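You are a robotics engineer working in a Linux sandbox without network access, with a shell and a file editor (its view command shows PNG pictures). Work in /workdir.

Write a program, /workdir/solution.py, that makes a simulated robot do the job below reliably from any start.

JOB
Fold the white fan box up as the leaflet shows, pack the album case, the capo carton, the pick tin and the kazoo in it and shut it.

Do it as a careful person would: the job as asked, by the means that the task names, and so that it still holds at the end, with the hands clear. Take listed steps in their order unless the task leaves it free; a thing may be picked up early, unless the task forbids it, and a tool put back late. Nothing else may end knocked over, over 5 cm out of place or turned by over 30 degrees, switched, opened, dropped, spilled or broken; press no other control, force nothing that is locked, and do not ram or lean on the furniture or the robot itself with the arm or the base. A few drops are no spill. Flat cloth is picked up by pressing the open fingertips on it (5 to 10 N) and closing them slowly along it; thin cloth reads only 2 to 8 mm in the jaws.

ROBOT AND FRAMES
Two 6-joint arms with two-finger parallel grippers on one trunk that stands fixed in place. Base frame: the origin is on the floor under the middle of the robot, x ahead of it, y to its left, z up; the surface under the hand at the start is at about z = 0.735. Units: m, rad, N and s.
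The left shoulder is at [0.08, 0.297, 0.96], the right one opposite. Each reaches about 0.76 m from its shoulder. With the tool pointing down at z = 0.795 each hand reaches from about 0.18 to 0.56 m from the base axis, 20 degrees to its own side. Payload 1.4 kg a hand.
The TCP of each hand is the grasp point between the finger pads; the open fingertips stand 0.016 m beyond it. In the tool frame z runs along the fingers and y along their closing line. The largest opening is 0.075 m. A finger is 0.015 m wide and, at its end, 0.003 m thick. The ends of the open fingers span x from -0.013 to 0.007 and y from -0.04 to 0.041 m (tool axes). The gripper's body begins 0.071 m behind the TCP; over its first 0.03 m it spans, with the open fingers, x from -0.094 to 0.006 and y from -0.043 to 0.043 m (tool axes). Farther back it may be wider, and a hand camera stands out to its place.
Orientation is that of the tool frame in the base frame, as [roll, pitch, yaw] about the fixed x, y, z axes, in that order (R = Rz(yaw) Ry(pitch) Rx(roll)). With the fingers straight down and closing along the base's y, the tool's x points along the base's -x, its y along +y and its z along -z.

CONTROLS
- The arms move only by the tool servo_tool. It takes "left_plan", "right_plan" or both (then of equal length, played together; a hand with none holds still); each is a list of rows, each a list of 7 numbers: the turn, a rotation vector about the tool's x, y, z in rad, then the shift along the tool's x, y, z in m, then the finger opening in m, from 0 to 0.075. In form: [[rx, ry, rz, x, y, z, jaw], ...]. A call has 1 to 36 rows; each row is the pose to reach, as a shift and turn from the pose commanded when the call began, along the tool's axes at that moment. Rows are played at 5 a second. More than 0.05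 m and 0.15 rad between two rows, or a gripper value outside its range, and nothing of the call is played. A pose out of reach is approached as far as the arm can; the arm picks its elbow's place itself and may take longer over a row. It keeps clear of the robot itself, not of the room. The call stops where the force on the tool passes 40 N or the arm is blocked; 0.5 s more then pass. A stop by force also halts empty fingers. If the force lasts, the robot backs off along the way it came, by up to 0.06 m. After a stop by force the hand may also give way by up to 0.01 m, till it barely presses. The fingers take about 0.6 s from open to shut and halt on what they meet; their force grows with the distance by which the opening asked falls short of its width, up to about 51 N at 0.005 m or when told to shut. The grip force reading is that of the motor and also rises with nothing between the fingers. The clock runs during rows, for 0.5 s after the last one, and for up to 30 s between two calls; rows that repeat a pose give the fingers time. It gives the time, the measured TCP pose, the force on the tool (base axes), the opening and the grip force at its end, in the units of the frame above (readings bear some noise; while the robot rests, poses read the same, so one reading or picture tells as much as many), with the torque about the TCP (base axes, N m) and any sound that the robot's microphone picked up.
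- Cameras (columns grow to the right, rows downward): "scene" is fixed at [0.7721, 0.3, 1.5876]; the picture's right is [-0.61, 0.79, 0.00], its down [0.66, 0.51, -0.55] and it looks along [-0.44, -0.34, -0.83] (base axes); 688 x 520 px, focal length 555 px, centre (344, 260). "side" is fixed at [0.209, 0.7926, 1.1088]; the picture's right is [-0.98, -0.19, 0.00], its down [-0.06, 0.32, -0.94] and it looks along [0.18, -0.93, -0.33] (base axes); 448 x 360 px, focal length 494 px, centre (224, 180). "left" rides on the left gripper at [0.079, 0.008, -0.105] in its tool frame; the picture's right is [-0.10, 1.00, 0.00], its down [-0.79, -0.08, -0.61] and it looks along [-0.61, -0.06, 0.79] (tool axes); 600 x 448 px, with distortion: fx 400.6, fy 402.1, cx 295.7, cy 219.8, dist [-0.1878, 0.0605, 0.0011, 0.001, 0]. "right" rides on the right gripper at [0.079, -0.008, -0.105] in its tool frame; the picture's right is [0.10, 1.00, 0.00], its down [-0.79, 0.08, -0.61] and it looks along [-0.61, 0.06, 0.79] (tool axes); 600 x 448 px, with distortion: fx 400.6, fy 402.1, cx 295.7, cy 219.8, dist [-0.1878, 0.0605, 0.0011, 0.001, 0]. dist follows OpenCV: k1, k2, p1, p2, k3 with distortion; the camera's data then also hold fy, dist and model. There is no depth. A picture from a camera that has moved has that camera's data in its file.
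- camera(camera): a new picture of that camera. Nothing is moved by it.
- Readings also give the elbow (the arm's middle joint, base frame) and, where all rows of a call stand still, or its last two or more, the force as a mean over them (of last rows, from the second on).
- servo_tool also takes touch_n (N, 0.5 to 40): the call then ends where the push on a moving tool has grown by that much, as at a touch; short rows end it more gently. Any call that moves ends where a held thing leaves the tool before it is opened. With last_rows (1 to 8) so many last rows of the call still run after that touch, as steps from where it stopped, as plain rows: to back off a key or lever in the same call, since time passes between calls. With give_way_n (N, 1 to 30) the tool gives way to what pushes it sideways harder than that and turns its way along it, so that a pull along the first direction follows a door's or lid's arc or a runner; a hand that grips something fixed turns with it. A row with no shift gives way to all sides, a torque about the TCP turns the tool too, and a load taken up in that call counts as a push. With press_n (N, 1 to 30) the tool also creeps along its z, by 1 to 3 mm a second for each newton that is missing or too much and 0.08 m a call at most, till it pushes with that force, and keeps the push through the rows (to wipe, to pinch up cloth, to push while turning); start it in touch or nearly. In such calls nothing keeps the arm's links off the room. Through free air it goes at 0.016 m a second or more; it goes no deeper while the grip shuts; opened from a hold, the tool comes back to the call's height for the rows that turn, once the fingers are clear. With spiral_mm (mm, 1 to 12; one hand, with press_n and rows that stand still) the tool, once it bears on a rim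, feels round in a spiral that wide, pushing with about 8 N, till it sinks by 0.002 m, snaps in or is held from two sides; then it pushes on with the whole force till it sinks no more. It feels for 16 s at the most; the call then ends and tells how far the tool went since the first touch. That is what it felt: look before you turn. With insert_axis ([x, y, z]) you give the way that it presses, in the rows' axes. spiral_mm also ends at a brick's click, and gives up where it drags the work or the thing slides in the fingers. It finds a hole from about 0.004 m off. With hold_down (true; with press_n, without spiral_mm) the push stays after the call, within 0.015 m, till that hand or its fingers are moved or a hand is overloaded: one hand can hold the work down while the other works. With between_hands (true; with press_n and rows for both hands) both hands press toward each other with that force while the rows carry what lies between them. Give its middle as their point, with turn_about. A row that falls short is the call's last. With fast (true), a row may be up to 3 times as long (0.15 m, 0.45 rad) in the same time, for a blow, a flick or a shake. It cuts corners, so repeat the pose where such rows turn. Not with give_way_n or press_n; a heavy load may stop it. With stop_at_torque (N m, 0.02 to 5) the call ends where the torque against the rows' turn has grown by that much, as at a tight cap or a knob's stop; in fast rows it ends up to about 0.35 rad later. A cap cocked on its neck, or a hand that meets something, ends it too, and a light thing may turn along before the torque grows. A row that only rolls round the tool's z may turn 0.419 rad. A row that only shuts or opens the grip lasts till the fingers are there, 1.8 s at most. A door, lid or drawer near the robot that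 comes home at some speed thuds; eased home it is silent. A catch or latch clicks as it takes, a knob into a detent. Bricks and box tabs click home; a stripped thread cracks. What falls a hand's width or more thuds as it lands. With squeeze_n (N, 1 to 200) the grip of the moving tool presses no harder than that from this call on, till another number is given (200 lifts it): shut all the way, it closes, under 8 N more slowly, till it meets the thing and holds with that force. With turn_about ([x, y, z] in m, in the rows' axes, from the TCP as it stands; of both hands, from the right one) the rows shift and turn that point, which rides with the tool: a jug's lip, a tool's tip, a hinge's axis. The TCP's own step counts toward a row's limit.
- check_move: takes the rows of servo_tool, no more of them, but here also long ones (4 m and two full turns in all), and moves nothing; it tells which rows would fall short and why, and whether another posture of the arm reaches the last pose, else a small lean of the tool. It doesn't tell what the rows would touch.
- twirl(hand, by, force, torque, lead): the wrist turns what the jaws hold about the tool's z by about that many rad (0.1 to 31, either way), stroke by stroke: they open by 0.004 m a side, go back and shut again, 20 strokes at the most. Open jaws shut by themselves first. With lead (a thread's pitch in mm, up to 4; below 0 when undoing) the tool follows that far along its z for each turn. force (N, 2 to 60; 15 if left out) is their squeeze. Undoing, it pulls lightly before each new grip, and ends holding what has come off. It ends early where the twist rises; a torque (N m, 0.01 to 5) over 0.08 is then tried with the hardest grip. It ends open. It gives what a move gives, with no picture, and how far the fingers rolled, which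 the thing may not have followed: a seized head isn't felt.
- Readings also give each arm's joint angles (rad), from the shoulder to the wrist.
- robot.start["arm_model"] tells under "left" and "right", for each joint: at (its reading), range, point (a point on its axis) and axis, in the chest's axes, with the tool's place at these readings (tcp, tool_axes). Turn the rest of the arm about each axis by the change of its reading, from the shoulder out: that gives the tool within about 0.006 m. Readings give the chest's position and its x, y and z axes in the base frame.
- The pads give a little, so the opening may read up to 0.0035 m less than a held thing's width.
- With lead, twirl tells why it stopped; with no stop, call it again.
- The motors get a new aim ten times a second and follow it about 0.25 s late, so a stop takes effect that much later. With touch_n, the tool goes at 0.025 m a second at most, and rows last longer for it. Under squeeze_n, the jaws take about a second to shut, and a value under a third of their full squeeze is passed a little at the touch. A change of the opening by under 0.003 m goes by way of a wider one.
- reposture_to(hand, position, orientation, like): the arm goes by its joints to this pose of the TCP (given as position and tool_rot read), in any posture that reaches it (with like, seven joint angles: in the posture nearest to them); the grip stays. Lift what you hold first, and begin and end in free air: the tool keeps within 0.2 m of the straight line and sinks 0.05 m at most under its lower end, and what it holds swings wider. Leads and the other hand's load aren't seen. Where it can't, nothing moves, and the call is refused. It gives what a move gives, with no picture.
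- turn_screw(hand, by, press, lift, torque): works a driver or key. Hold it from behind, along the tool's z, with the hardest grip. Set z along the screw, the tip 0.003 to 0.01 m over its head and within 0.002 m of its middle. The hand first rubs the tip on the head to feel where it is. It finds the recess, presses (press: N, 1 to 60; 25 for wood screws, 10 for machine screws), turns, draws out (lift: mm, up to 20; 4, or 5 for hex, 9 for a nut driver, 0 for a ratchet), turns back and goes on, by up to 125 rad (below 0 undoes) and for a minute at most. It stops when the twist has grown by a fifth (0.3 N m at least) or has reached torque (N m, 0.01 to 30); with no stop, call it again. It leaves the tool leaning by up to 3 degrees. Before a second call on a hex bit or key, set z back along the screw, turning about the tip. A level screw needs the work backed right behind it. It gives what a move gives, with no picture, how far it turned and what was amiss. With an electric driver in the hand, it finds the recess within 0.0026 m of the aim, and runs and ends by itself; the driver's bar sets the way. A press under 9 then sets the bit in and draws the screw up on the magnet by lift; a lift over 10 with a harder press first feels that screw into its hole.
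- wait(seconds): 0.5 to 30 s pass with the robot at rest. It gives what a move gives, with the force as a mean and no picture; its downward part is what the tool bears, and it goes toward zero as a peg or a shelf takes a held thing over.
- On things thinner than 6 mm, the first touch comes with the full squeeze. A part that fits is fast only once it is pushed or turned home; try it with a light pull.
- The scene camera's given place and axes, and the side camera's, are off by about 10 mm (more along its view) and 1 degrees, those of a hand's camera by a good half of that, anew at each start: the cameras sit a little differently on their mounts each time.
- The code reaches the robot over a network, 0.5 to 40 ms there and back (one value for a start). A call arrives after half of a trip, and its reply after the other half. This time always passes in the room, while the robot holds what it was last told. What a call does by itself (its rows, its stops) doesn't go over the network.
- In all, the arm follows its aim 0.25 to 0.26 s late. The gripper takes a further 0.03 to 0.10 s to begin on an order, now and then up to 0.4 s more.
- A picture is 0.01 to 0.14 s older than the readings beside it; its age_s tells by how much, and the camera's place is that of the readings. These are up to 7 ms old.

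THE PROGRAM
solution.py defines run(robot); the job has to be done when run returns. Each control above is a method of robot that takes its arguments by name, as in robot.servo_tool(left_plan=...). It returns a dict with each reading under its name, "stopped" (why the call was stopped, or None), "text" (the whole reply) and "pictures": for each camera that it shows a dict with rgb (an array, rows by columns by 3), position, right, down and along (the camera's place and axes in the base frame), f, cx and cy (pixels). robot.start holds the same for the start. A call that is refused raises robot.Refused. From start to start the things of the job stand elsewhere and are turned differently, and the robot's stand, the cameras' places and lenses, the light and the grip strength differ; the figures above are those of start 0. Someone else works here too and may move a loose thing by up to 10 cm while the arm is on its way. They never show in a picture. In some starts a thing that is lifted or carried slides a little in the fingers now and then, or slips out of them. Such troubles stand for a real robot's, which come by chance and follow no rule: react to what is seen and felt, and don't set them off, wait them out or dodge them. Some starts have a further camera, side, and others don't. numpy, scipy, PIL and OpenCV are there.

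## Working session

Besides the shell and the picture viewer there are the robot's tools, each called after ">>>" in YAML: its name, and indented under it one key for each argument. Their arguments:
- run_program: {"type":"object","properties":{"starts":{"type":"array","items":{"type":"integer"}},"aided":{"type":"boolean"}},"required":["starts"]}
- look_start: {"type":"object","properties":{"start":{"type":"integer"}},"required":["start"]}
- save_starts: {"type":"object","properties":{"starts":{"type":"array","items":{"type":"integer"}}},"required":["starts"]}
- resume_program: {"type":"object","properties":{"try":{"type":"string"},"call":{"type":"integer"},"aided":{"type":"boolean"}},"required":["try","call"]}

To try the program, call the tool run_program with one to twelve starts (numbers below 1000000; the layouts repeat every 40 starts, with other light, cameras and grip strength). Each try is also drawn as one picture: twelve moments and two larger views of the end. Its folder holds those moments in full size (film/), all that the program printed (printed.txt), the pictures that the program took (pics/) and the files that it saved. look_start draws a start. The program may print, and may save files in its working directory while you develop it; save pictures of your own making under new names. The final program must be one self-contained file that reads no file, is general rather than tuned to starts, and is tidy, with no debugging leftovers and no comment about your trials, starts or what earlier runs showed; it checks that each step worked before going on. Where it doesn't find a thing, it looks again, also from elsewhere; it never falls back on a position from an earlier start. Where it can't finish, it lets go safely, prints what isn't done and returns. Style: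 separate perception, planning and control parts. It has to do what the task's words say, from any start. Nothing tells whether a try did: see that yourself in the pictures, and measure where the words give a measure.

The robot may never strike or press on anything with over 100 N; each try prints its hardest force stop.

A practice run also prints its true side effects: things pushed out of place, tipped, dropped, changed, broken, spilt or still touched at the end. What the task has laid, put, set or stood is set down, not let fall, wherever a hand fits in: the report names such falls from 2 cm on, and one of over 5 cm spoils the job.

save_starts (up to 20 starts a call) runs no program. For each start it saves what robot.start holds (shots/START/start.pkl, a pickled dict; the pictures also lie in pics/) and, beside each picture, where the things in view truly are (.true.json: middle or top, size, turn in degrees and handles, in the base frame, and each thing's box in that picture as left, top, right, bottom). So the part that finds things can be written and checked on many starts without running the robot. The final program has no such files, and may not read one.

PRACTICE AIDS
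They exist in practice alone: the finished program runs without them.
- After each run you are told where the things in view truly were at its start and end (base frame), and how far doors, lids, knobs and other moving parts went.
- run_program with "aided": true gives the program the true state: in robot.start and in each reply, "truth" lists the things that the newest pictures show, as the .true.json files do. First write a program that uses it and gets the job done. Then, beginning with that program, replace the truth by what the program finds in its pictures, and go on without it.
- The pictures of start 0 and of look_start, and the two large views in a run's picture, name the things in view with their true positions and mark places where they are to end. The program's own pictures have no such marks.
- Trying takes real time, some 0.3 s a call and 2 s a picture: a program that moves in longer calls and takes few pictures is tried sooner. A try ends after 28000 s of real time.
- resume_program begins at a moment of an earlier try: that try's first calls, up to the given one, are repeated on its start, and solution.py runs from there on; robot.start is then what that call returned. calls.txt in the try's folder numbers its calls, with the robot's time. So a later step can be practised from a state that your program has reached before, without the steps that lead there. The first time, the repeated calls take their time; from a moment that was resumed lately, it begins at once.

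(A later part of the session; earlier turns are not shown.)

```bash
cd /workdir; cat src/h_ways.py src/j_planner.py src/g_tracker.py
```

```text
from c_box import *
from b_arm import *
# ======================================================================================================================
# Planning: paths of a hand
# ======================================================================================================================

DOWN = np.diag([-1.0, 1.0, -1.0])
SHUT = 2.0


@dataclass
class Way:
    """A point of a hand's path. What is left out stays as it was at the point before."""
    tool: np.ndarray = None
    pushes: list = None       # pairs of a force and the point of the tool that exerts it
    jaw: float = None
    rows: int = 0             # 0: as many as the stride needs
    stride: float = 30.0
    gliding: bool = False     # the opening changes row by row, not at once

    def wrench(self, tool):
        """Force and moment about the TCP."""
        return sum((np.r_[force, cross(tool[:3, :3] @ point, force)] for force, point in self.pushes), np.zeros(6))


def turned_wrench(frames, wrenches):
    axes = np.swapaxes(frames[..., :3, :3], -1, -2)
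    return np.concatenate([wrenches[..., :3] @ axes, wrenches[..., 3:] @ axes], -1)


def path_rows(ways, tool, wrench, jaw):
    """The pose, wrench and opening of each row of a path that begins in the given state."""
    rows = []
    for way in ways:
        next_tool = tool if way.tool is None else way.tool
        next_wrench = wrench if way.pushes is None else way.wrench(next_tool)
        next_jaw = jaw if way.jaw is None else way.jaw
        distance, angle = separation(tool, next_tool)
        count = way.rows or int(np.ceil(max(distance / way.stride, angle / 6, length((next_wrench - wrench)[:3]) / 4, 1)))
        for share in np.arange(1, count + 1) / count:
            rows.append((between(tool, next_tool, share), wrench + share * (next_wrench - wrench),
                         jaw + share * (next_jaw - jaw) if way.gliding else next_jaw))
        tool, wrench, jaw = next_tool, next_wrench, next_jaw
    return rows


def path_points(ways):
    """The poses, wrenches and openings at the points of a path, as arrays."""
    rows = path_rows([replace(way, rows=1) for way in ways], ways[0].tool, np.zeros(6), SHUT)
    return [np.array(values) for values in zip(*rows)]


def pointing(yaw=0.0, lean_x=0.0, lean_y=0.0):
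    """Tool axes with the fingers down but leaning toward x and y. At yaw 0 the camera is on the side of -x."""
    return rotation(np.radians([lean_y, -lean_x, 0])) @ turn(Z, yaw) @ DOWN


def placed(axes, contact, point):
    """The tool pose with these axes whose contact point lies at the point."""
    return pose(axes, np.asarray(point, float) - axes @ contact)


def raised(way, height, **options):
    return Way(shifted(way.tool, height * Z), **options)


@dataclass
class Stance:
    """A hand that works in the upright x-z plane of a frame, with its closing line in that plane.

    facing is the side, along the frame's y, to which the fingers widen; the camera is on the other one.
    lean points the fingers toward that side, out of the plane; a tilt points them toward x, within it.
    """
    hand: str
    frame: np.ndarray
    facing: int
    lean: float = 0.0

    def tip(self, offset=0.0):
        """The point of the fingertips that comes down first, this far from their middle toward x."""
        return np.array([np.interp(self.lean, [-3, 3], [-8, 6]), -self.facing * offset, TIP_Z])

    def way(self, x, z, tilt, contact, force=None, **options):
        axes = turn(Y, -tilt) @ turn(Z, 90 * self.facing) @ DOWN @ turn(Y, -self.lean)
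        if force is not None:
            options["pushes"] = [self.push(*force, contact)]
        return Way(self.frame @ placed(axes, contact, (x, 0, z)), **options)

    def push(self, x, z, contact):
        return self.frame[:3, :3] @ [x, 0, z], contact

    def locate(self, tool, contact):
        """x and z of a point of the tool."""
        return apply(inverse(self.frame) @ tool, contact)[::2]


def crease_frame(name, along, folds):
    """The frame on a panel's crease, with x into the unfolded panel, in the box frame. along is its u or v."""
    panel = PANELS[name]
    origin = np.where(np.equal(panel.outward, 0), along, panel.crease)
    parent = panel_frames(np.eye(4), folds).get(panel.parent, np.eye(4))
    return parent @ pose(turn(Z, angle_of(*panel.outward)), (*origin, 0))


def lengthwise(hand, u, lean):
    """A stance whose x is the box's v, with the camera toward the near side."""
    return Stance(hand, pose(turn(Z, 90), (u, 0, 0)), -1, lean)


def polar(radius, degrees):
    return radius * np.array([cos(degrees), sin(degrees)])
from g_tracker import *
from i_styles import *
# ======================================================================================================================
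# Planning: which hand does a step in which style, where the box must be for it, and how the hands get there
# ======================================================================================================================

AMPLE = 25.0       # mm of margin beyond which more is of no use
PLACES = grid(np.arange(270, 571, 25), np.arange(-345, -19, 25), np.arange(-40, 31, 10))
PARKED = {hand: pose(DOWN, (270, 390 * SIDE[hand], 1000)) for hand in HANDS}

EARS = ("near back ear", "far back ear", "far front ear", "near front ear")
EARS_IN = {**WALLS_UP, **dict.fromkeys(EARS, 84)}
FRONT_UP = {**EARS_IN, "front wall": 45, "wall top": 3, "inner wall": 3}
TRAY = {"far wall": 89, "near wall": 89, "front wall": 90, "wall top": 83, "inner wall": 96, **dict.fromkeys(EARS, 87)}
TILTED = {**TRAY, "base": 34}
WINGS_UP = {"far wing": 90, "near wing": 90, "flap": 66}
OPEN_BOX = {**TRAY, **WINGS_UP, "back wall": 34}


@dataclass
class Task:
    """A step with the state of the folds at it. A team has a list of parts to choose from for each hand in it."""
    name: str
    folds: dict
    teams: list


def folding_task(kind, name, folds):
    alongs = {"wall": (-20, 25, -50), "wing": (-220,), "flap": (-10, 30, -40)}[name.split()[-1]]
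    lean_cost = {Lifter: 0.5, Bender: 0.15, Overfolder: 0.5}[kind]
    parts = [kind(name, Stance(hand, crease_frame(name, along, folds), facing, lean), lean_cost * abs(lean) + order)
             for hand in HANDS for order, along in enumerate(alongs) for facing in (-1, 1) for lean in (0, 10, 20, -10)]
    return Task(f"{kind.__name__} {name}", folds, [[parts]])


def pressers(hand, spots, force, away):
    """Parts that hold the box down, with the hand leaning away along v from the other one."""
    return [Presser(hand, spot, pointing(yaw, lean_u, -away * lean_v), force, 0.05 * lean_u + 0.03 * abs(yaw))
            for spot in spots for yaw in (0, -30 * away) for lean_u in (5, 20) for lean_v in (20, 35)]


def ear_task(name):
    teams = []
    for hand, spots, away in (("right", ((-20, 180), (40, 180)), 1), ("left", ((0, -150), (0, -220)), -1)):
        sweepers = [Sweeper(hand, name, pointing(yaw, lean_u, lean_v))
                    for yaw, lean_u, lean_v in grid(range(-135, 136, 45), (-10, 0, 12, 24), away * np.array([-12, 0, 12, 24]))]
        teams.append([sorted(sweepers, key=lambda part: part.cost)[:45], pressers(OTHER[hand], spots, 12, away)])
    return Task("Sweeper " + name, WALLS_UP, teams)


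def wall_holders(folds):
    frame = crease_frame("near wall", -40, folds)
    return [WallHolder("near wall", folds["near wall"], Stance("right", frame, -1, lean), 0.2 * abs(lean - 33))
            for lean in (33, 25, 40)]


def front_stances(spots, leans=(18, 10, 26, 34)):
    """Stances of the left hand at the front wall, with their costs."""
    return [(lengthwise("left", u, lean), 0.3 * abs(lean - leans[0]) + 0.05 * abs(u - spots[0]))
            for u in spots for lean in leans]


def pinching_task(folds):
    pinchers = [Pincher(name, folds[name], Stance(hand, crease_frame(name, along, folds), facing, lean), 0.1 * abs(lean))
                for name in PANEL_REACH if 60 < folds.get(name, 0) < 100 and name != "flap"
                for along in ((-25, 25) if "wall" in name else (-220,))
                for hand in HANDS for facing in (-1, 1) for lean in (0, 15, 30, -15)]
    return Task("Pincher", folds, [[pinchers]])


def dragging_task(folds):
    spots = [(u, v) for u, v in ((0, -40), (-35, -40), (0, -110)) if folds["base"] < 5 and folds["back wall"] < 5]
    return Task("Dragger", folds, [[[Presser(hand, spot, pointing(yaw, lean), 10, 0.1 * lean - 0.1 * spot[0])
                                     for hand in HANDS for spot in spots for yaw in (-90, 0, 90) for lean in (0, 20, 35)]]])


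def looking_task(hand, yaw, lean_u, lean_v, v, height, folds):
    parts = [Looker(hand, (u, v + more_v), pointing(yaw + more_yaw, lean_u + 10 * more_lean, lean_v - 8 * SIDE[hand] * more_lean),
                    height + more_height, abs(u) / 25 + abs(more_v) / 20 + 2 * more_lean + more_height / 20 + abs(more_yaw) / 10)
             for u, more_v, more_lean, more_height, more_yaw in grid((-60, 0, 60), (-80, 0, 80), (0, 2), (0, 70), (-30, 0, 30))]
    return Task("look", folds, [[parts]])


def make_tasks():
    """The tasks of each stage of the job."""
    stages = {}
    for name in WALLS_UP:
        stages[name] = [folding_task(kind, name, {}) for kind in (Lifter, Bender)]
    for name in EARS:
        stages[name] = [ear_task(name)]
    stages["front wall"] = [Task("Scooper", EARS_IN, [
        [[Scooper(*stance) for stance in front_stances((10, -15))], wall_holders(EARS_IN)]])]
    stages["wall top"] = [Task("Creaser", FRONT_UP, [
        [[Creaser(*stance) for stance in front_stances((0, -15))], wall_holders(FRONT_UP)]])]
    stages["inner wall"] = [
        Task("Roller", FRONT_UP, [[[Roller(*stance) for stance in front_stances((10, -10))], wall_holders(FRONT_UP)]]),
        Task("Seater", TRAY, [[[Seater(*stance) for stance in front_stances((10, -10))]]]),
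        Task("TopPresser", TRAY, [[[TopPresser(stance, tilt, cost + 0.3 * abs(tilt))
                                    for stance, cost in front_stances((0,)) for tilt in (0, -12)]]])]
    back_holders = [Presser("right", (u, -112), pointing(yaw, lean_u, 33), 13, 0.1 * abs(lean_u - 15))
                    for u in (-5, 30) for yaw in (0, 25) for lean_u in (5, 15, 25)]
    stages["back wall"] = [Task("Tilter", TRAY, [[[Tilter(*stance) for stance in front_stances((-40, -10))], back_holders]])]
    for name in ("near wing", "far wing", "flap"):
        kinds = (Lifter, Bender, Overfolder) if "wing" in name else (Lifter, Bender)
        stages[name] = [folding_task(kind, name, {**TILTED, **WINGS_UP}) for kind in kinds]
    stages["tray"] = [Task("Leveller", {**TILTED, **WINGS_UP}, [[[Leveller(*stance) for stance in front_stances((-30, 0))]]])]
    lid_pushers = [LidPusher(lengthwise("right", 5, lean), 0.3 * abs(lean - 20)) for lean in (20, 10, 30)]
    stages["lid"] = [Task("Tucker", OPEN_BOX, [[[Tucker(stance, -45, cost) for stance, cost in front_stances((0,))], lid_pushers]])]
    return stages


def hand_points(opening):
    return np.vstack([finger_points(opening, -1)[:4], finger_points(opening, 1)[:4],
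                      *(corners(*block) for block in hand_blocks(opening))])


def gap_to_card(tools, jaws, card):
    """For each tool pose in the box frame, the gap from the gripper, above its fingers, to the card and the table."""
    gaps = []
    for tool, jaw in zip(tools, jaws):
        local, blocks = within(tool, card), hand_blocks(jaw)
        gaps.append(min(min(block_distance(local, *block).min(), apply(tool, corners(*block))[:, 2].min() - CARD)
                        for block in blocks))
    return np.array(gaps)


class Planner:
    def __init__(self, tracker):
        self.tracker, self.room = tracker, None
        self.stages = make_tasks()
        self.previews, self.maps = {}, {}

    def preview(self, task, part):
        """A part's poses, wrenches and openings, and its gap to the parts of the box that it has to leave alone."""
        if part not in self.previews:
            tools, wrenches, jaws = path_points(part.preview())
            self.previews[part] = tools, wrenches, jaws, gap_to_card(tools, jaws, card_points(task.folds, part.works)).min()
        return self.previews[part]

    def postures(self, task, part, frames):
        """A part's true and commanded postures for each of an array of box frames."""
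        tools, wrenches, _, _ = self.preview(task, part)
        posture = Posture(part.hand, joints_for(part.hand, frames[:, None] @ tools))
        torques = posture.torques(turned_wrench(frames, wrenches))
        errors = self.tracker.belief[part.hand + " joints"]
        return posture, Posture(part.hand, posture.joints - errors + torques * JOINT_GIVE), torques

    def margins(self, task, part, frames):
        """By how many mm, up to AMPLE, a part keeps within all limits, for each of an array of box frames."""
        tools, _, jaws, gap = self.preview(task, part)
        readings = joints_for(part.hand, frames[:, None] @ tools) - self.tracker.belief[part.hand + " joints"]
        margins = np.minimum(reach_margin(readings).min(1), min(AMPLE, 3 * (gap - 3)))
        for point in part.footing:
            margins = np.minimum(margins, apply(frames, point)[:, 0] - self.room.edge)
        hopeful = margins > -15
        if hopeful.any():
            posture, commanded, torques = self.postures(task, part, frames[hopeful])
            points = apply(posture.tool, np.array([hand_points(jaw) for jaw in jaws]))
            margins[hopeful] = np.min([
                margins[hopeful], reach_margin(commanded.joints).min(1) + 5,
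                np.minimum(body_distance(posture.tool), body_distance(commanded.tool)).min(1) - 10,
                (3000 - np.abs(torques[..., 3:]).max((1, 2))) / 30, 1.5 * (self.room.clearance(points).min((1, 2)) - 4)], 0)
        return margins

    @staticmethod
    def worth(margins, cost):
        """Styles are told apart by their cost only where there is room for that."""
        return np.where(margins > 0, margins * AMPLE / (AMPLE + cost), margins)

    def room_margins(self, folds, frames):
        """The same for the box itself, which has to lie on the table, clear of everything."""
        points = apply(frames, card_points(folds)[::2])
        balance = apply(frames, np.array([(0, 20, 0), (0, -170, 0)]))[..., 0].min(1) - self.room.edge - 20
        return np.min([2 * self.room.clearance(points).min(1), block_distance(points, *MOUNTING_PLATE).min(1),
                       balance, np.full(len(frames), AMPLE)], 0)

    def hopes(self, task):
        """For each of PLACES, a task's worth if the arms were never in each other's way."""
        if task.name not in self.maps:
            frames = on_table(PLACES)
            worths = self.room_margins(task.folds, frames)
            free = worths > 0
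            teams = [np.min([np.max([self.worth(self.margins(task, part, frames[free]), part.cost) for part in parts], 0)
                             for parts in team], 0) for team in task.teams]
            worths[free] = np.minimum(worths[free], np.max(teams, 0))
            self.maps[task.name] = worths
        return self.maps[task.name]

    def gap_between(self, task, parts, frame):
        """The least gap between the arms while they play two parts together."""
        both = [self.postures(task, part, frame[None])[:2] for part in parts]
        count = max(posture.joints.shape[1] for posture, _ in both)
        moments = [np.vstack([one.joints[0, np.minimum(np.arange(count), one.joints.shape[1] - 1)] for one in postures])
                   for postures in both]
        return arm_distance(*(Posture(part.hand, joints) for part, joints in zip(parts, moments))).min()

    def choose(self, task, frames, extra_cost=lambda part: 0.0):
        """The worth of the best parts for a task that is done at each of these box frames, and those parts."""
        options = []
        for team in task.teams:
            ranks = [sorted(((self.worth(self.margins(task, part, frames).min(), part.cost + extra_cost(part)), part)
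                             for part in parts), key=lambda rank: -rank[0])[:12] for parts in team]
            options += [(min(worths), sum(worths), parts) for worths, parts in (zip(*c) for c in itertools.product(*ranks))]
        best = (-np.inf, ())
        for worth, _, parts in sorted(options, key=lambda option: option[:2], reverse=True)[:60]:
            if worth <= best[0]:
                break
            if len(parts) == 2:
                worth = min(worth, 2 * (self.gap_between(task, parts, frames[0]) - 12))
            best = max(best, (worth, parts), key=lambda option: option[0])
        return best

    def rate(self, tasks, place):
        return min(self.choose(task, on_table([place]))[0] for task in tasks)

    def best_place(self, tasks, later, folds):
        """The worth and the place of the box, folded as it is, that is best for tasks and good for the later stages."""
        worths = np.min([self.room_margins(folds, on_table(PLACES))] + [self.hopes(task) for task in tasks], 0)
        if not pinching_task(folds).teams[0][0]:
            turns = np.abs(PLACES[:, 2] - self.tracker.belief["box"][2])
            worths[turns > turns.min() + 1] = -np.inf
        gains, lasting = -0.005 * np.linalg.norm((PLACES - self.tracker.belief["box"]) * [1, 1, 4], axis=1), worths
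        for stage in later:
            lasting = np.min([lasting] + [self.hopes(task) for task in stage], 0)
            gains += 0.2 * np.clip(lasting, 0, 15)
        best = (-np.inf, -np.inf, None)
        for index in np.argsort(-(worths + gains))[:12]:
            if worths[index] + gains[index] <= best[0]:
                break
            worth = min(worths[index], self.rate(tasks, PLACES[index]))
            best = max(best, (worth + gains[index], worth, PLACES[index]), key=lambda option: option[0])
        return best[1:]

    def plan_carry(self, goal, folds, extra_cost):
        """The part that slides the box farthest toward the goal, and the places on its way."""
        start = self.tracker.belief["box"]
        pinching, dragging = (pinching_task(folds), goal - start), (dragging_task(folds), (goal - start) * [1, 1, 0])
        for (task, step), share in ((pinching, 1), (pinching, 0.7), (dragging, 1), (pinching, 0.4), (dragging, 0.5), (pinching, 0.2)):
            places = np.linspace(start, start + share * step, 5)
            worth, parts = self.choose(task, on_table(places), extra_cost)
            if worth > 2 and length(step) > 8:
                return parts[0], places
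        return None, None

    def route(self, posture, goal, other, opening):
        """The least gap and the poses of a way by the joints that bows up as far as needed to keep clear."""
        end = joints_for(posture.hand, goal)
        count = 2 + int(np.abs(end - posture.joints).max() / 0.1)
        shares = np.linspace(0, 1, count + 1)[:, None]
        card = apply(self.tracker.box, card_points(self.tracker.folds))
        blade = ((-40, -opening / 2 - 10, -54), (6, opening / 2 + 10, TIP_Z))
        best = (-np.inf, None)
        for bow in (0, 0.08, 0.18, 0.3, 0.5):
            joints = posture.joints + shares * (end - posture.joints)
            joints[:, 1:3] -= bow * np.minimum(1, 4 * np.minimum(shares, 1 - shares)) * [0.6, 0.6]
            way = Posture(posture.hand, joints)
            points, local = apply(way.tool, hand_points(opening)), within(way.tool, card)
            gaps = np.array([
                body_distance(way.tool), arm_distance(way, other), self.room.clearance(points).min(1),
                points[..., 2].min(1) - TABLE_Z - 25, reach_margin(joints) + 25,
                np.min([block_distance(local, *block).min(1) for block in hand_blocks(opening) + [blade]], 0)])
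            gap = (gaps - np.minimum(gaps[:, [0, -1]].min(1) - 2, 30)[:, None]).min()
            if gap > best[0] + 2:
                best = (gap, way.tool[1:])
            if gap >= 0:
                break
        return best
from f_room import *
# ======================================================================================================================
# Perception: keeping track of the box
# ======================================================================================================================

GOOD_FIT = 0.37


class Tracker:
    """Holds what is believed about the box, the arms and the cameras, and corrects it by pictures."""

    def __init__(self):
        self.belief = first_belief()
        self.random = np.random.default_rng(0)
        self.last_joints = {hand: np.zeros(6) for hand in HANDS}

    @property
    def box(self):
        return box_frame(self.belief)

    @property
    def folds(self):
        return fold_angles(self.belief)

    def expect(self, folds):
        """Takes note of angles and their spreads, by name, that folds should have now."""
        for name, (angle, spread) in folds.items():
            self.belief.reset(name, angle, spread)

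    def unsettle(self, shift=3.0, turn_by=1.0, folds=1.0):
        """Takes note that the box was touched."""
        self.belief.loosen("box", [shift, shift, turn_by])
        for name, angle in self.folds.items():
            if abs(angle) > 5:
                self.belief.loosen(name, folds)

    def note_posture(self, view):
        if view.camera in HANDS:
            joints = view.joints[view.camera]
            kept = np.exp(-(length(joints - self.last_joints[view.camera]) / 0.7) ** 2)
            self.belief.fade(view.camera + " slack", min(kept, 0.95), SLACK)
            self.last_joints[view.camera] = joints

    def fit_box(self, prior, view):
        """The belief after one picture, the log odds that the picture supports it, and the share of matched edges."""
        free = free_pixels(prior, view)

        def model(belief):
            edges = unmasked(box_edges(view, camera_pose(belief, view), box_frame(belief), fold_angles(belief)), view, free)
            return edges, box_slopes(belief, view, edges)

        belief, edges, matched = fit_edges(view, prior, prior, model, free, self.random)
        odds = 2 * edges.weights @ (matched - np.where(edges.kinds == ANY_STEP, 0.2, 0.35))
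        surprise = length(np.linalg.solve(prior.root(), belief.mean - prior.mean)) ** 2 / 2
        return belief, odds - surprise, edges.weights @ matched / (edges.weights.sum() + 3)

    def correct(self, views, doubts=()):
        """Corrects the belief by pictures of one moment. Doubts are other states of the folds that may be the case.

        Returns whether a picture showed the box where it was expected.
        """
        for view in views:
            self.note_posture(view)
        results = []
        for doubt in ({}, *doubts):
            belief, total, found = self.belief.copy(), -2.0 * bool(doubt), False
            for name, (angle, spread) in doubt.items():
                belief.reset(name, angle, spread)
            for view in views:
                fitted, odds, share = self.fit_box(belief, view)
                if share > GOOD_FIT and odds > 0:
                    belief, total, found = fitted, total + odds, True
            results.append((found, total, belief))
        found, _, belief = max(results, key=lambda result: result[:2])
        if found:
            self.belief = belief
        return found

    def search(self, view, middle, spans, doubts=()):
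        """Looks for the box within spans in x, y and yaw around a place."""
        before = self.belief.copy()
        place, contrast = search_box(self.belief, view, middle, spans)
        self.belief.reset("box", place, [12, 12, 3])
        if contrast > 0.2 and self.correct([view], doubts):
            return True
        self.belief = before
        return False

    def fit_fingers(self, view):
        """Corrects the mount of a hand's camera by the outlines of the open fingers."""
        belief, edges, matched = fit_edges(view, self.belief, self.belief, lambda state: finger_edges(state, view),
                                           None, self.random)
        if edges.weights @ matched > GOOD_FIT * edges.weights.sum():
            self.belief = belief
```

```bash
cd /workdir; cat src/e_vision.py src/f_room.py
```

```text
from b_arm import *
from c_box import *
# ======================================================================================================================
# Perception: pictures and edges
# ======================================================================================================================


def tool_reading(reply, hand):
    return pose(Rotation.from_euler("xyz", reply[hand + "_tool_rot"]).as_matrix(),
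                1000 * np.array(reply[hand + "_position"]))


class View:
    """One picture with its lens, its camera's nominal pose and the arms' readings."""

    def __init__(self, camera, picture, readings):
        self.camera = camera
        self.rgb = np.asarray(picture["rgb"], np.uint8)
        self.height, self.width = self.rgb.shape[:2]
        self.focal = np.array([picture["f"], picture.get("fy", picture["f"])], float)
        self.centre = np.array([picture["cx"], picture["cy"]], float) - 0.5
        self.distortion = np.array(picture.get("dist", np.zeros(5)), float)
        left, _, right = np.linalg.svd(np.column_stack([picture["right"], picture["down"], picture["along"]]))
        self.nominal = pose(left @ right, 1000 * np.array(picture["position"]))
        self.tools = {hand: tool_reading(readings, hand) for hand in HANDS}
        self.joints = {hand: joints_for(hand, self.tools[hand]) for hand in HANDS}
        self.openings = {hand: 1000 * readings[hand + "_width"] for hand in HANDS}
        colour = cv2.GaussianBlur(self.rgb.astype(np.float32), (0, 0), 0.7) + 6
        self.light = (colour[..., 1] + colour[..., 2]) / 2
        self.level = cv2.blur(cv2.dilate(self.light, np.ones((9, 9))), (5, 5)) + 15
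        self.blueness = cv2.GaussianBlur((colour[..., 2] - colour[..., 0]) / self.level, (0, 0), 0.6)

    def pixels(self, points):
        """Where points given in the camera's frame show."""
        depth = np.maximum(points[..., 2], 1e-3)
        x, y = points[..., 0] / depth, points[..., 1] / depth
        if self.distortion.any():
            k1, k2, p1, p2, k3 = self.distortion
            radius = np.minimum(x * x + y * y, 2.0)
            scale = 1 + radius * (k1 + radius * (k2 + radius * k3))
            x, y = (x * scale + 2 * p1 * x * y + p2 * (radius + 2 * x * x),
                    y * scale + 2 * p2 * x * y + p1 * (radius + 2 * y * y))
        return np.stack([x, y], -1) * self.focal + self.centre

    def inside(self, pixels, border=4):
        return ((pixels > border) & (pixels < [self.width - 1 - border, self.height - 1 - border])).all(-1)

    def read(self, image, pixels):
        """The image's values at a grid of pixels."""
        pixels = pixels.astype(np.float32)
        return cv2.remap(image, pixels[..., 0], pixels[..., 1], cv2.INTER_LINEAR, borderMode=cv2.BORDER_REPLICATE)


BRIGHT_INSIDE, ANY_STEP, DARK_INSIDE = 1, 0, -1


@dataclass
class Edges:
    """Points on a model's edges as one camera should see them."""
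    points: np.ndarray     # in the base frame
    pixels: np.ndarray
    normals: np.ndarray    # outward, in the picture
    gains: np.ndarray      # pixels along the normal for each mm that the point moves along the base axes
    kinds: np.ndarray
    weights: np.ndarray
    owners: np.ndarray     # the part that each belongs to

    def __len__(self):
        return len(self.points)

    def only(self, keep):
        return Edges(*(values[keep] for values in vars(self).values()))


def project_edges(view, eye, points, outwards, tangents, kinds, lines, owners, spacing):
    """Edge points seen from the camera pose eye. One straight line counts as a few measurements at the most."""
    axes = eye[:3, :3]
    local = (points - eye[:3, 3]) @ axes
    pixels = view.pixels(local)
    slopes = np.stack([view.pixels(local + axis) - pixels for axis in axes], -1)
    along = np.einsum("nij,nj->ni", slopes, tangents)
    scale = np.linalg.norm(along, axis=1) + 1e-9
    normals = np.column_stack([along[:, 1], -along[:, 0]]) / scale[:, None]
    normals *= np.sign(np.einsum("ni,nij,nj->n", normals, slopes, outwards) + 1e-12)[:, None]
    keep = view.inside(pixels) & (local[:, 2] > 30)
    spans = scale * spacing * keep
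    totals = np.bincount(lines, spans)[lines] + 1e-9
    weights = spans / totals * 4 * np.tanh(totals / 60)
    gains = np.einsum("ni,nij->nj", normals, slopes)
    return Edges(points, pixels, normals, gains, kinds, weights, owners).only(keep)


def edge_profiles(view, edges, reach, open_pixels=None):
    """How much each edge point's picture looks like its edge, from -reach to reach pixels along the normal.

    Returns the strength of the step there and its likeness from 0 to 1.
    """
    offsets = np.arange(-reach - 1, reach + 2)
    grid = edges.pixels[:, None] + offsets[:, None] * edges.normals[:, None]
    tangents = 2 * edges.normals[:, None, ::-1] * [1, -1]
    lights = [view.read(view.light, grid + side * tangents) for side in (-1, 0, 1)]
    light = sum(lights) / 3
    blue = sum(view.read(view.blueness, grid + side * tangents) for side in (-1, 0, 1)) / 3
    level = view.read(view.level, grid[:, 1:-1])
    step = (light[:, :-2] - light[:, 2:]) / level
    kinds = edges.kinds[:, None]
    step = np.where(kinds == ANY_STEP, np.abs(step), np.maximum(step * kinds, 0))
    tint = np.maximum(blue[:, :-2] - blue[:, 2:], 0) * (kinds != DARK_INSIDE)
    strength = np.hypot(step, np.where(step > 0.2, 0, 1.3 * tint))
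    strength = np.maximum(strength - 0.7 * np.abs(lights[0] - lights[2])[:, 1:-1] / level, 0)
    strength *= view.inside(grid[:, 1:-1], 1)
    if open_pixels is not None:
        strength *= view.read(open_pixels, grid[:, 1:-1])
    peaks = strength >= maximum_filter1d(strength, 3, axis=1)
    return strength, peaks * strength ** 2 / (strength ** 2 + 0.05 ** 2)


def nearest_steps(strength, likeness, tolerance):
    """For each profile, the offset in pixels of the best step near its middle and that step's likeness."""
    reach = strength.shape[1] // 2
    offsets = np.arange(-reach, reach + 1)
    best = np.clip((likeness * np.exp(-0.5 * (offsets / tolerance) ** 2)).argmax(1), 1, 2 * reach - 1)
    rows = np.arange(len(best))
    before, peak, after = (strength[rows, best + k] for k in (-1, 0, 1))
    return offsets[best] + np.clip((before - after) / np.minimum(2 * (before - 2 * peak + after), -1e-6), -0.5, 0.5), \
        likeness[rows, best]


def best_deviation(likeness, weights, start, gains, random):
    """The deviation, in units of a standard normal prior, that lays most edge points on steps of their profiles.

    Edge point i lands at start[i] + gains[i] @ deviation pixels from the middle of its profile.
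    """
    _, spreads, directions = np.linalg.svd(gains * np.sqrt(weights / weights.sum())[:, None], full_matrices=False)
    count = max(1, int((spreads > 0.25).sum()))
    spreads, directions = spreads[:count], directions[:count]
    gains = (gains @ directions.T).astype(np.float32)
    middle = (start + likeness.shape[1] // 2).astype(np.float32)
    rows = np.arange(len(likeness)) * likeness.shape[1]
    swarm = random.standard_normal((2500, count)) * 1.2
    swarm[0] = 0
    blur = max(spreads[0] / 4, 1.5)
    while True:
        smooth = gaussian_filter1d(maximum_filter1d(likeness, 2 * int(blur / 2) + 1, axis=1), blur * 0.6, axis=1)
        smooth = smooth * (1.0 + 0.5 / blur) - 0.7 * gaussian_filter1d(smooth, 4 * blur, axis=1)
        smooth[:, [0, -1]] = 0
        for _ in range(2):
            places = np.clip(swarm.astype(np.float32) @ gains.T + middle + 0.5, 0, likeness.shape[1] - 1).astype(int)
            scores = 2 * smooth.ravel()[places + rows] @ weights - 0.5 * (swarm ** 2).sum(1)
            best = swarm[np.argsort(-scores)[:40]]
            jitter = random.standard_normal((760, count)) * np.minimum(0.8, blur / spreads)
            swarm = np.vstack([best, np.tile(best, (19, 1)) + jitter * (random.random(jitter.shape) < 0.5)])
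        if blur <= 1.5:
            return best[0] @ directions
        blur = max(blur * 0.6, 1.5)


# ======================================================================================================================
# Perception: where the box is and how the arms and cameras truly stand
# ======================================================================================================================

SPACING = 4.0
SAG = np.radians([0.0, 0.07, 0.12, 0.6, 0.6, 0.0])      # rad for each N m of the arm's own weight
SLACK = np.radians([0.1, 0.1, 0.15, 0.25, 0.25, 0.25])  # the part of the joints' error that changes with the posture


def panel_samples(panel):
    """Flat points and normals on a panel's edges, their line numbers and the fold that each lies on, if any."""
    points, normals, lines = outline_samples(panel.outline, SPACING)
    folds = np.array([dict(panel.creases).get(line, "") for line in lines], object)
    for number, hole in enumerate(panel.holes):
        more = outline_samples(np.array(hole), SPACING)
        points, normals = np.vstack([points, more[0]]), np.vstack([normals, more[1]])
        lines, folds = np.r_[lines, more[2] + 4 * (number + 1)], np.r_[folds, [""] * len(more[2])]
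    return points, normals, lines, folds


PANEL_SAMPLES = {name: panel_samples(panel) for name, panel in PANELS.items()}
PANEL_NAMES = list(PANELS)


def card_on_rays(frames, eye, points):
    """Which sight lines meet card before their point, and which behind it."""
    before, behind = np.zeros((2, len(points)), bool)
    reach = np.linalg.norm(points - eye, axis=1)
    for name, frame in frames.items():
        back = inverse(frame)
        start, ends = apply(back, eye), apply(back, points)
        with np.errstate(divide="ignore", invalid="ignore"):
            share = np.nan_to_num((CARD / 2 - start[2]) / (ends[:, 2] - start[2]), posinf=-1, neginf=-1)
        meets = (share > 0) & PANELS[name].covers(start + share[:, None] * (ends - start))
        before |= meets & ((1 - share) * reach > 0.5)
        behind |= meets & (share > 1)
    return before, behind


def box_edges(view, eye, box, folds, names=PANEL_NAMES):
    """The edges of the faces of the card that are turned to the camera."""
    frames = panel_frames(box, folds)
    parts = []
    for name in names:
        frame = frames[name]
        points, normals, lines, on_fold = PANEL_SAMPLES[name]
        local_eye = apply(inverse(frame), eye[:3, 3])
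        bends = [abs(folds.get(fold, 0) + folds.get("base", 0) * (fold == "back wall")) if fold else 90
                 for fold in on_fold]
        points = points + Z * CARD * (local_eye[2] > CARD / 2)
        sight = local_eye - points
        sight /= np.linalg.norm(sight, axis=1)[:, None]
        keep = (np.array(bends) > 30) & (np.abs(sight[:, 2]) > 0.08)
        cut_shows = ((sight * normals).sum(1) > 0.3) & (on_fold == "") | (lines >= len(PANELS[name].outline))
        number, in_shade = PANEL_NAMES.index(name), frame[2, 2] * np.sign(local_eye[2]) < 0.6
        parts.append([values[keep] for values in (
            apply(frame, points), normals @ frame[:3, :3].T, np.cross(normals, Z) @ frame[:3, :3].T, cut_shows,
            np.full(len(points), in_shade), on_fold != "", lines + 20 * number, np.full(len(points), number))])
    points, outwards, tangents, cut_shows, in_shade, folded, lines, owners = map(np.concatenate, zip(*parts))
    hidden, _ = card_on_rays(frames, eye[:3, 3], points - 0.5 * outwards)
    _, card_behind = card_on_rays(frames, eye[:3, 3], points + 1.2 * outwards)
    faint = ~cut_shows & (card_behind | folded)
    kinds = np.where(faint | in_shade, ANY_STEP, BRIGHT_INSIDE)
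    trust = np.where(folded, np.where(card_behind, 0.15, 0.4), np.where(faint, 0.6, 1.0))
    shown = ~hidden
    edges = project_edges(view, eye, points[shown], outwards[shown], tangents[shown], kinds[shown], lines[shown],
                          np.flatnonzero(shown), SPACING)
    return replace(edges, weights=edges.weights * trust[edges.owners], owners=owners[edges.owners])


class Belief:
    """A Kalman filter's mean and covariance, with named parts."""

    def __init__(self, spreads):
        sizes = np.cumsum([0] + [len(spread) for spread in spreads.values()])
        self.parts = {name: slice(start, end) for name, start, end in zip(spreads, sizes, sizes[1:])}
        self.mean = np.zeros(sizes[-1])
        self.covariance = np.diag(np.concatenate(list(spreads.values())) ** 2.0)

    def __getitem__(self, name):
        return self.mean[self.parts[name]]

    def spread(self, name):
        return np.sqrt(np.diag(self.covariance)[self.parts[name]])

    def loosen(self, name, spread):
        part = self.parts[name]
        self.covariance[part, part] += np.diag(np.broadcast_to(spread, part.stop - part.start) ** 2.0)

    def fade(self, name, kept, spread):
        """Keeps only a share of what is known of a part whose own spread is given."""
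        part = self.parts[name]
        self.mean[part] *= kept
        self.covariance[part] *= kept
        self.covariance[:, part] *= kept
        self.loosen(name, np.sqrt(1 - kept ** 2) * np.asarray(spread, float))

    def reset(self, name, value, spread):
        self.fade(name, 0.0, spread)
        self.mean[self.parts[name]] = value

    def copy(self):
        twin = Belief.__new__(Belief)
        twin.parts, twin.mean, twin.covariance = self.parts, self.mean.copy(), self.covariance.copy()
        return twin

    def root(self):
        return np.linalg.cholesky(self.covariance + 1e-12 * np.eye(len(self.mean)))

    def updated(self, slopes, residuals, precisions):
        """The belief after measurements that are linear in the deviation from the mean."""
        root = self.root()
        gains = slopes @ root
        shrunk = np.linalg.inv(np.eye(len(root)) + gains.T @ (gains * precisions[:, None]))
        result = self.copy()
        result.mean += root @ shrunk @ gains.T @ (precisions * residuals)
        result.covariance = root @ (shrunk + shrunk.T) @ root.T / 2
        return result


def first_belief():
    degree = np.radians(1)
    spreads = {"box": [200.0, 200.0, 60.0]}
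    spreads.update({name: [0.05] for name in PANELS})
    for hand in HANDS:
        spreads[hand + " joints"] = np.radians([1.5, 2.3, 3.0, 4.2, 2.6, 3.3])
        spreads[hand + " slack"] = SLACK
        spreads[hand] = [0.35 * degree] * 3 + [3.5, 3.5, 7.0]
    spreads["scene"] = spreads["side"] = [degree] * 3 + [10.0, 10.0, 18.0]
    belief = Belief(spreads)
    for hand in HANDS:
        # However large the joints' errors are, they leave the TCP within some mm in the middle of the arm's range.
        middle = Posture(hand, joints_for(hand, pose(np.diag([-1, 1, -1]), (320, 230 * SIDE[hand], 790))))
        slopes = np.zeros((3, len(belief.mean)))
        slopes[:, belief.parts[hand + " joints"]] = middle.tool_motions().T[:3]
        belief = belief.updated(slopes, np.zeros(3), np.full(3, 1 / 5.0 ** 2))
    return belief


def joint_errors(belief, posture):
    """How far the joints truly stand from their readings, without a load."""
    sag = SAG * (posture.weight_torques() - [0, 7, 0, 0, 0, 0])
    return sag + belief[posture.hand + " joints"] + belief[posture.hand + " slack"]


def true_posture(belief, hand, readings):
    return Posture(hand, readings + joint_errors(belief, Posture(hand, readings)))


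def readings_for(belief, posture):
    """The reverse of true_posture."""
    rough = Posture(posture.hand, posture.joints - joint_errors(belief, posture))
    return posture.joints - joint_errors(belief, rough)


def camera_pose(belief, view):
    error = belief[view.camera]
    nominal = view.nominal
    if view.camera in HANDS:
        mount = inverse(view.tools[view.camera]) @ nominal
        nominal = true_posture(belief, view.camera, view.joints[view.camera]).tool @ mount
    return nominal @ pose(rotation(error[:3]), error[3:])


def box_frame(belief):
    return on_table(belief["box"])


def fold_angles(belief):
    return {name: float(belief[name][0]) for name in PANELS}


def turning_slope(edges, point, axis):
    """Pixels along each normal for a rad that the edges turn about an axis."""
    return np.cross(edges.points - point, edges.gains) @ axis


def camera_slopes(belief, view, edges, with_joints=True):
    """How the edges move in the picture with the errors of the camera's mount and of its arm."""
    eye = camera_pose(belief, view)
    slopes = np.zeros((len(edges), len(belief.mean)))
    slopes[:, belief.parts[view.camera]] = -np.hstack([turning_slope(edges, eye[:3, 3], eye[:3, :3]),
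                                                       edges.gains @ eye[:3, :3]])
    if view.camera in HANDS and with_joints:
        arm = true_posture(belief, view.camera, view.joints[view.camera])
        joints = -np.column_stack([turning_slope(edges, place, axis) for place, axis in zip(arm.places, arm.axes)])
        slopes[:, belief.parts[view.camera + " joints"]] = slopes[:, belief.parts[view.camera + " slack"]] = joints
    return slopes


def box_slopes(belief, view, edges):
    """How the box's edges move in the picture with every part of the belief."""
    box = box_frame(belief)
    slopes = camera_slopes(belief, view, edges)
    slopes[:, belief.parts["box"]] = np.column_stack(
        [edges.gains[:, :2], np.radians(turning_slope(edges, box[:3, 3], Z))])
    for name, frame in panel_frames(box, fold_angles(belief)).items():
        moved = np.array([name in lineage(owner) for owner in PANEL_NAMES])[edges.owners]
        slope = turning_slope(edges, apply(frame, PANELS[name].pivot), frame[:3, :3] @ PANELS[name].axis)
        slopes[:, belief.parts[name].start] = np.radians(slope) * moved
    return slopes


# The outline of an open finger as the hand's camera sees it: x, distance from the pad's plane, z.
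FINGER_OUTLINE = np.array([(5.8, 14.6, -28), (5.8, 7.6, -11.3), (5.8, 2.8, 15.8), (5.8, 0.2, 15.8), (-7.7, 0.2, 16),
                           (-37, 0.2, -26.4)])


def finger_edges(belief, view):
    """The outlines of the camera's own fingers, and their slopes."""
    hand = view.camera
    tool = true_posture(belief, hand, view.joints[hand]).tool
    eye = camera_pose(belief, view)
    points, outwards, tangents, lines = [], [], [], []
    for sign in (-1, 1):
        outline = apply(tool, (FINGER_OUTLINE + Y * view.openings[hand] / 2) * [1, sign, 1])
        for number, (start, end) in enumerate(zip(outline, outline[1:])):
            for share in np.linspace(0.15, 0.85, 12):
                point = start + share * (end - start)
                outward = unit(cross(end - start, point - eye[:3, 3]))
                points.append(point)
                outwards.append(outward * np.sign(outward @ (point - outline.mean(0))))
                tangents.append(unit(end - start))
                lines.append(number + 5 * (sign > 0))
    lines = np.array(lines)
    edges = project_edges(view, eye, np.array(points), np.array(outwards), np.array(tangents),
                          np.full(len(lines), DARK_INSIDE), lines, lines, 2.0)
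    edges = replace(edges, weights=np.maximum(edges.weights, 0.2))
    return edges, camera_slopes(belief, view, edges, with_joints=False)


def hand_outline(opening):
    """Convex pieces of a gripper in the tool frame."""
    return [finger_points(opening, -1), finger_points(opening, 1), corners(*hand_blocks(opening)[0])]


def free_pixels(belief, view):
    """1 where no part of the robot stands in the picture, else 0."""
    to_camera = inverse(camera_pose(belief, view))
    mask = np.ones((view.height, view.width), np.float32)
    pieces = [] if view.camera in HANDS else [corners(*MOUNTING_PLATE)]
    for hand in HANDS:
        links = true_posture(belief, hand, view.joints[hand]).links
        pieces += [apply(links["tool"], piece) for piece in hand_outline(view.openings[hand])]
        if hand != view.camera:
            pieces += [apply(links[link], corners(low, high)) for link, low, high in ARM_BLOCKS]
    for piece in pieces:
        local = apply(to_camera, piece)
        local = local[local[:, 2] > 20]
        if len(local) > 2:
            outline = np.clip(view.pixels(local), -3000, 3000).astype(np.int32)
            cv2.fillConvexPoly(mask, cv2.convexHull(outline), 0)
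    rim = 21 if view.camera in HANDS else 11
    return cv2.erode(mask, np.ones((rim, rim)))


def unmasked(edges, view, free):
    return edges.only(view.read(free, edges.pixels[None])[0] > 0.99) if len(edges) else edges


def fit_edges(view, prior, start, model, free, random, search_rounds=2):
    """Fits a model to a picture. model(belief) gives its edges and their slopes.

    Returns the new belief, the edges at the end and how well each of them matched, from 0 to 1.
    """
    belief = start.copy()
    root = prior.root()
    for _ in range(search_rounds):
        edges, slopes = model(belief)
        if len(edges) < 12:
            return prior, edges, np.zeros(len(edges))
        chosen = np.arange(0, len(edges), 1 + len(edges) // 320)
        few, gains = edges.only(chosen), slopes[chosen] @ root
        offset = slopes[chosen] @ (prior.mean - belief.mean)
        reach = int(np.clip(np.percentile(2.7 * np.linalg.norm(gains, axis=1) + np.abs(offset), 85), 8, 150))
        _, likeness = edge_profiles(view, few, reach, free)
        weights = few.weights * len(edges) / len(few)
        belief.mean = prior.mean + root @ best_deviation(likeness, weights, offset, gains, random)
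    for tolerance in (4.0, 2.5, 1.5, 1.2, 1.0):
        edges, slopes = model(belief)
        if len(edges) < 12:
            return prior, edges, np.zeros(len(edges))
        offsets, likeness = nearest_steps(*edge_profiles(view, edges, 8, free), tolerance)
        noise = np.hypot(0.5, 0.35 * np.linalg.norm(edges.gains, axis=1))
        matched = likeness / (1 + (offsets / (tolerance * np.maximum(noise, 1))) ** 2) ** 2
        belief = prior.updated(slopes, offsets + slopes @ (belief.mean - prior.mean),
                               edges.weights * matched / noise ** 2)
    return belief, edges, matched
from e_vision import *
# ======================================================================================================================
# Perception: searching the table, and what stands on it
# ======================================================================================================================

BOARD_LOW, BOARD_HIGH = np.array([-150.0, -85.0, 0.0]), np.array([150.0, 85.0, 9.0])
GOODS_ZONE = ((-140, -62, 0), (135, 62, 36))
CELL = 5.0
MAP_X, MAP_Y = np.arange(80, 860, CELL), np.arange(-800, 520, CELL)


def sampled(view, eye, image, free, points):
    """The image's values where points show, and which of them are in sight."""
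    local = (points - eye[:3, 3]) @ eye[:3, :3]
    pixels = view.pixels(local)
    seen = view.inside(pixels, 1) & (local[..., 2] > 30)
    columns, rows = np.moveaxis((pixels * seen[..., None] + 0.5).astype(int), -1, 0)
    return image[rows, columns], seen & (free[rows, columns] > 0.5)


def outline_contrast(view, eye, image, free, rim, outwards, places, width):
    """For each place of a thing, how much higher the image is just inside its rim than just outside (-1 to 1)."""
    scores = []
    for frames in np.array_split(on_table(places), 1 + len(places) // 4000):
        (inner, inner_seen), (outer, outer_seen) = (
            sampled(view, eye, image, free, apply(frames, rim + side * width * outwards)) for side in (-1, 1))
        seen = inner_seen & outer_seen
        scores.append((np.tanh(inner - outer) * seen).sum(1) / (0.6 * seen.sum(1) + 0.4 * len(rim)))
    return np.concatenate(scores)


def search_outline(view, eye, image, free, rim, outwards, middle, spans):
    """The best place (x, y, yaw) of an outline within the spans around a middle, and its contrast."""
    few = slice(None, None, 1 + len(rim) // 70)
    places = middle + grid(*(np.arange(-span, span + 1, step) for span, step in zip(spans, (12, 12, 4))))
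    scores = outline_contrast(view, eye, image, free, rim[few], outwards[few], places, 10)
    nearby = grid(np.arange(-9, 10, 3), np.arange(-9, 10, 3), np.arange(-3, 4))
    places = (places[np.argsort(-scores)[:12], None] + nearby).reshape(-1, 3)
    scores = outline_contrast(view, eye, image, free, rim, outwards, places, 4)
    return places[scores.argmax()], scores.max()


def search_box(belief, view, middle, spans):
    """Looks for the box, folded as it is believed to be, as a pale thing on the wood."""
    eye, frame = camera_pose(belief, view), on_table(middle)
    frames = panel_frames(frame, fold_angles(belief))
    rim, outwards = (np.vstack(values) for values in zip(*(
        (apply(frames[name], points), normals @ frames[name][:3, :3].T)
        for name, (points, normals, _, _) in PANEL_SAMPLES.items())))
    on_outline = ~np.any(card_on_rays(frames, eye[:3, 3], rim + 6 * outwards), 0)
    rim, outwards = within(frame, rim[on_outline][::3]), outwards[on_outline][::3] @ frame[:3, :3]
    colour = cv2.GaussianBlur(view.rgb.astype(np.float32), (0, 0), 1.0)
    paleness = (colour[..., 2] - 0.4 * colour[..., 0]) / (0.2 * np.percentile(colour[..., 2], 95))
    return search_outline(view, eye, paleness, free_pixels(belief, view), rim, outwards, middle, spans)


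def search_board(belief, view):
    """Looks for the dark board that the goods lie on."""
    outline = corners(BOARD_LOW[:2], BOARD_HIGH[:2])[[0, 2, 3, 1]]
    rim, outwards, _ = outline_samples(outline, 8.0)
    darkness = -1.5 * np.log(cv2.GaussianBlur(view.rgb[..., 0].astype(np.float32), (0, 0), 1.0) + 20)
    return search_outline(view, camera_pose(belief, view), darkness, free_pixels(belief, view),
                          rim + 5 * Z, outwards, np.array([450, 170, 0]), (200, 230, 24))


def grown(cells, distance):
    size = 2 * int(distance / CELL) + 1
    return cv2.dilate(cells.astype(np.uint8), np.ones((size, size))) > 0


class Room:
    """The table's near edge, the goods board and a map of the other things that stand on the table."""

    def __init__(self, belief, views, board):
        self.board = on_table(board)
        cells = grid(MAP_X, MAP_Y, [TABLE_Z]).reshape(len(MAP_X), len(MAP_Y), 3)
        blank = np.any([PANELS[name].covers(within(frame, cells)) for name, frame in
                        panel_frames(box_frame(belief), {}).items()], 0)
        known = grown(blank, 15) | (block_distance(within(self.board, cells), BOARD_LOW, BOARD_HIGH) < 35)
        beside_blank = grown(blank, 60) & ~known
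        votes, steps, sights = np.zeros(blank.shape), np.zeros(len(MAP_X)), np.zeros(len(MAP_X))
        for view in views:
            colour = np.log(cv2.GaussianBlur(view.rgb.astype(np.float32), (0, 0), 1.2) + 8)
            colour, seen = sampled(view, camera_pose(belief, view), colour, free_pixels(belief, view), cells)
            if min((seen & beside_blank).sum(), (seen & blank).sum()) < 50:
                continue
            warmth = colour[..., 0] - colour[..., 2]
            wood, card = np.median(warmth[seen & beside_blank]), np.median(warmth[seen & blank])
            seen &= ~known
            votes += np.where(np.abs((warmth - wood) / (wood - card) - 0.25) < 0.55, 1, -1) * seen
            across = seen[3:] & seen[:-3] & (MAP_Y < 400)
            steps[2:-1] += (np.clip(colour[3:, :, 0] - colour[:-3, :, 0], -0.3, 0.3) / 0.3 * across).sum(1)
            sights[2:-1] += across.sum(1)
        # The floor is darker than the table. Where that step doesn't show, the table counts only up to the board.
        board_end = board[0] + BOARD_LOW[0]
        steps = steps / (sights + 20) * (MAP_X < board_end - 20) * (MAP_X > board_end - 100)
        self.edge = MAP_X[steps.argmax()] if steps.max() > 0.25 else board_end - 30
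        things = ((votes < 0) & (MAP_X > self.edge + 100)[:, None]).astype(np.uint8)
        things = cv2.morphologyEx(things, cv2.MORPH_CLOSE, np.ones((3, 3)))
        things = cv2.morphologyEx(things, cv2.MORPH_OPEN, np.ones((7, 7)))
        self.distances = CELL * (cv2.distanceTransform(1 - things, cv2.DIST_L2, 3).clip(0, 99)
                                 - cv2.distanceTransform(things, cv2.DIST_L2, 3))

    def clearance(self, points):
        """How far points are from the board, its goods and the other things, which are low or lean back."""
        rows = np.clip((points[..., 0] - MAP_X[0]) / CELL + 0.5, 0, len(MAP_X) - 1).astype(int)
        columns = np.clip((points[..., 1] - MAP_Y[0]) / CELL + 0.5, 0, len(MAP_Y) - 1).astype(int)
        local = within(self.board, points)
        return np.minimum.reduce([self.distances[rows, columns] + 0.3 * (points[..., 2] - TABLE_Z),
                                  block_distance(local, BOARD_LOW, BOARD_HIGH), block_distance(local, *GOODS_ZONE)])
```

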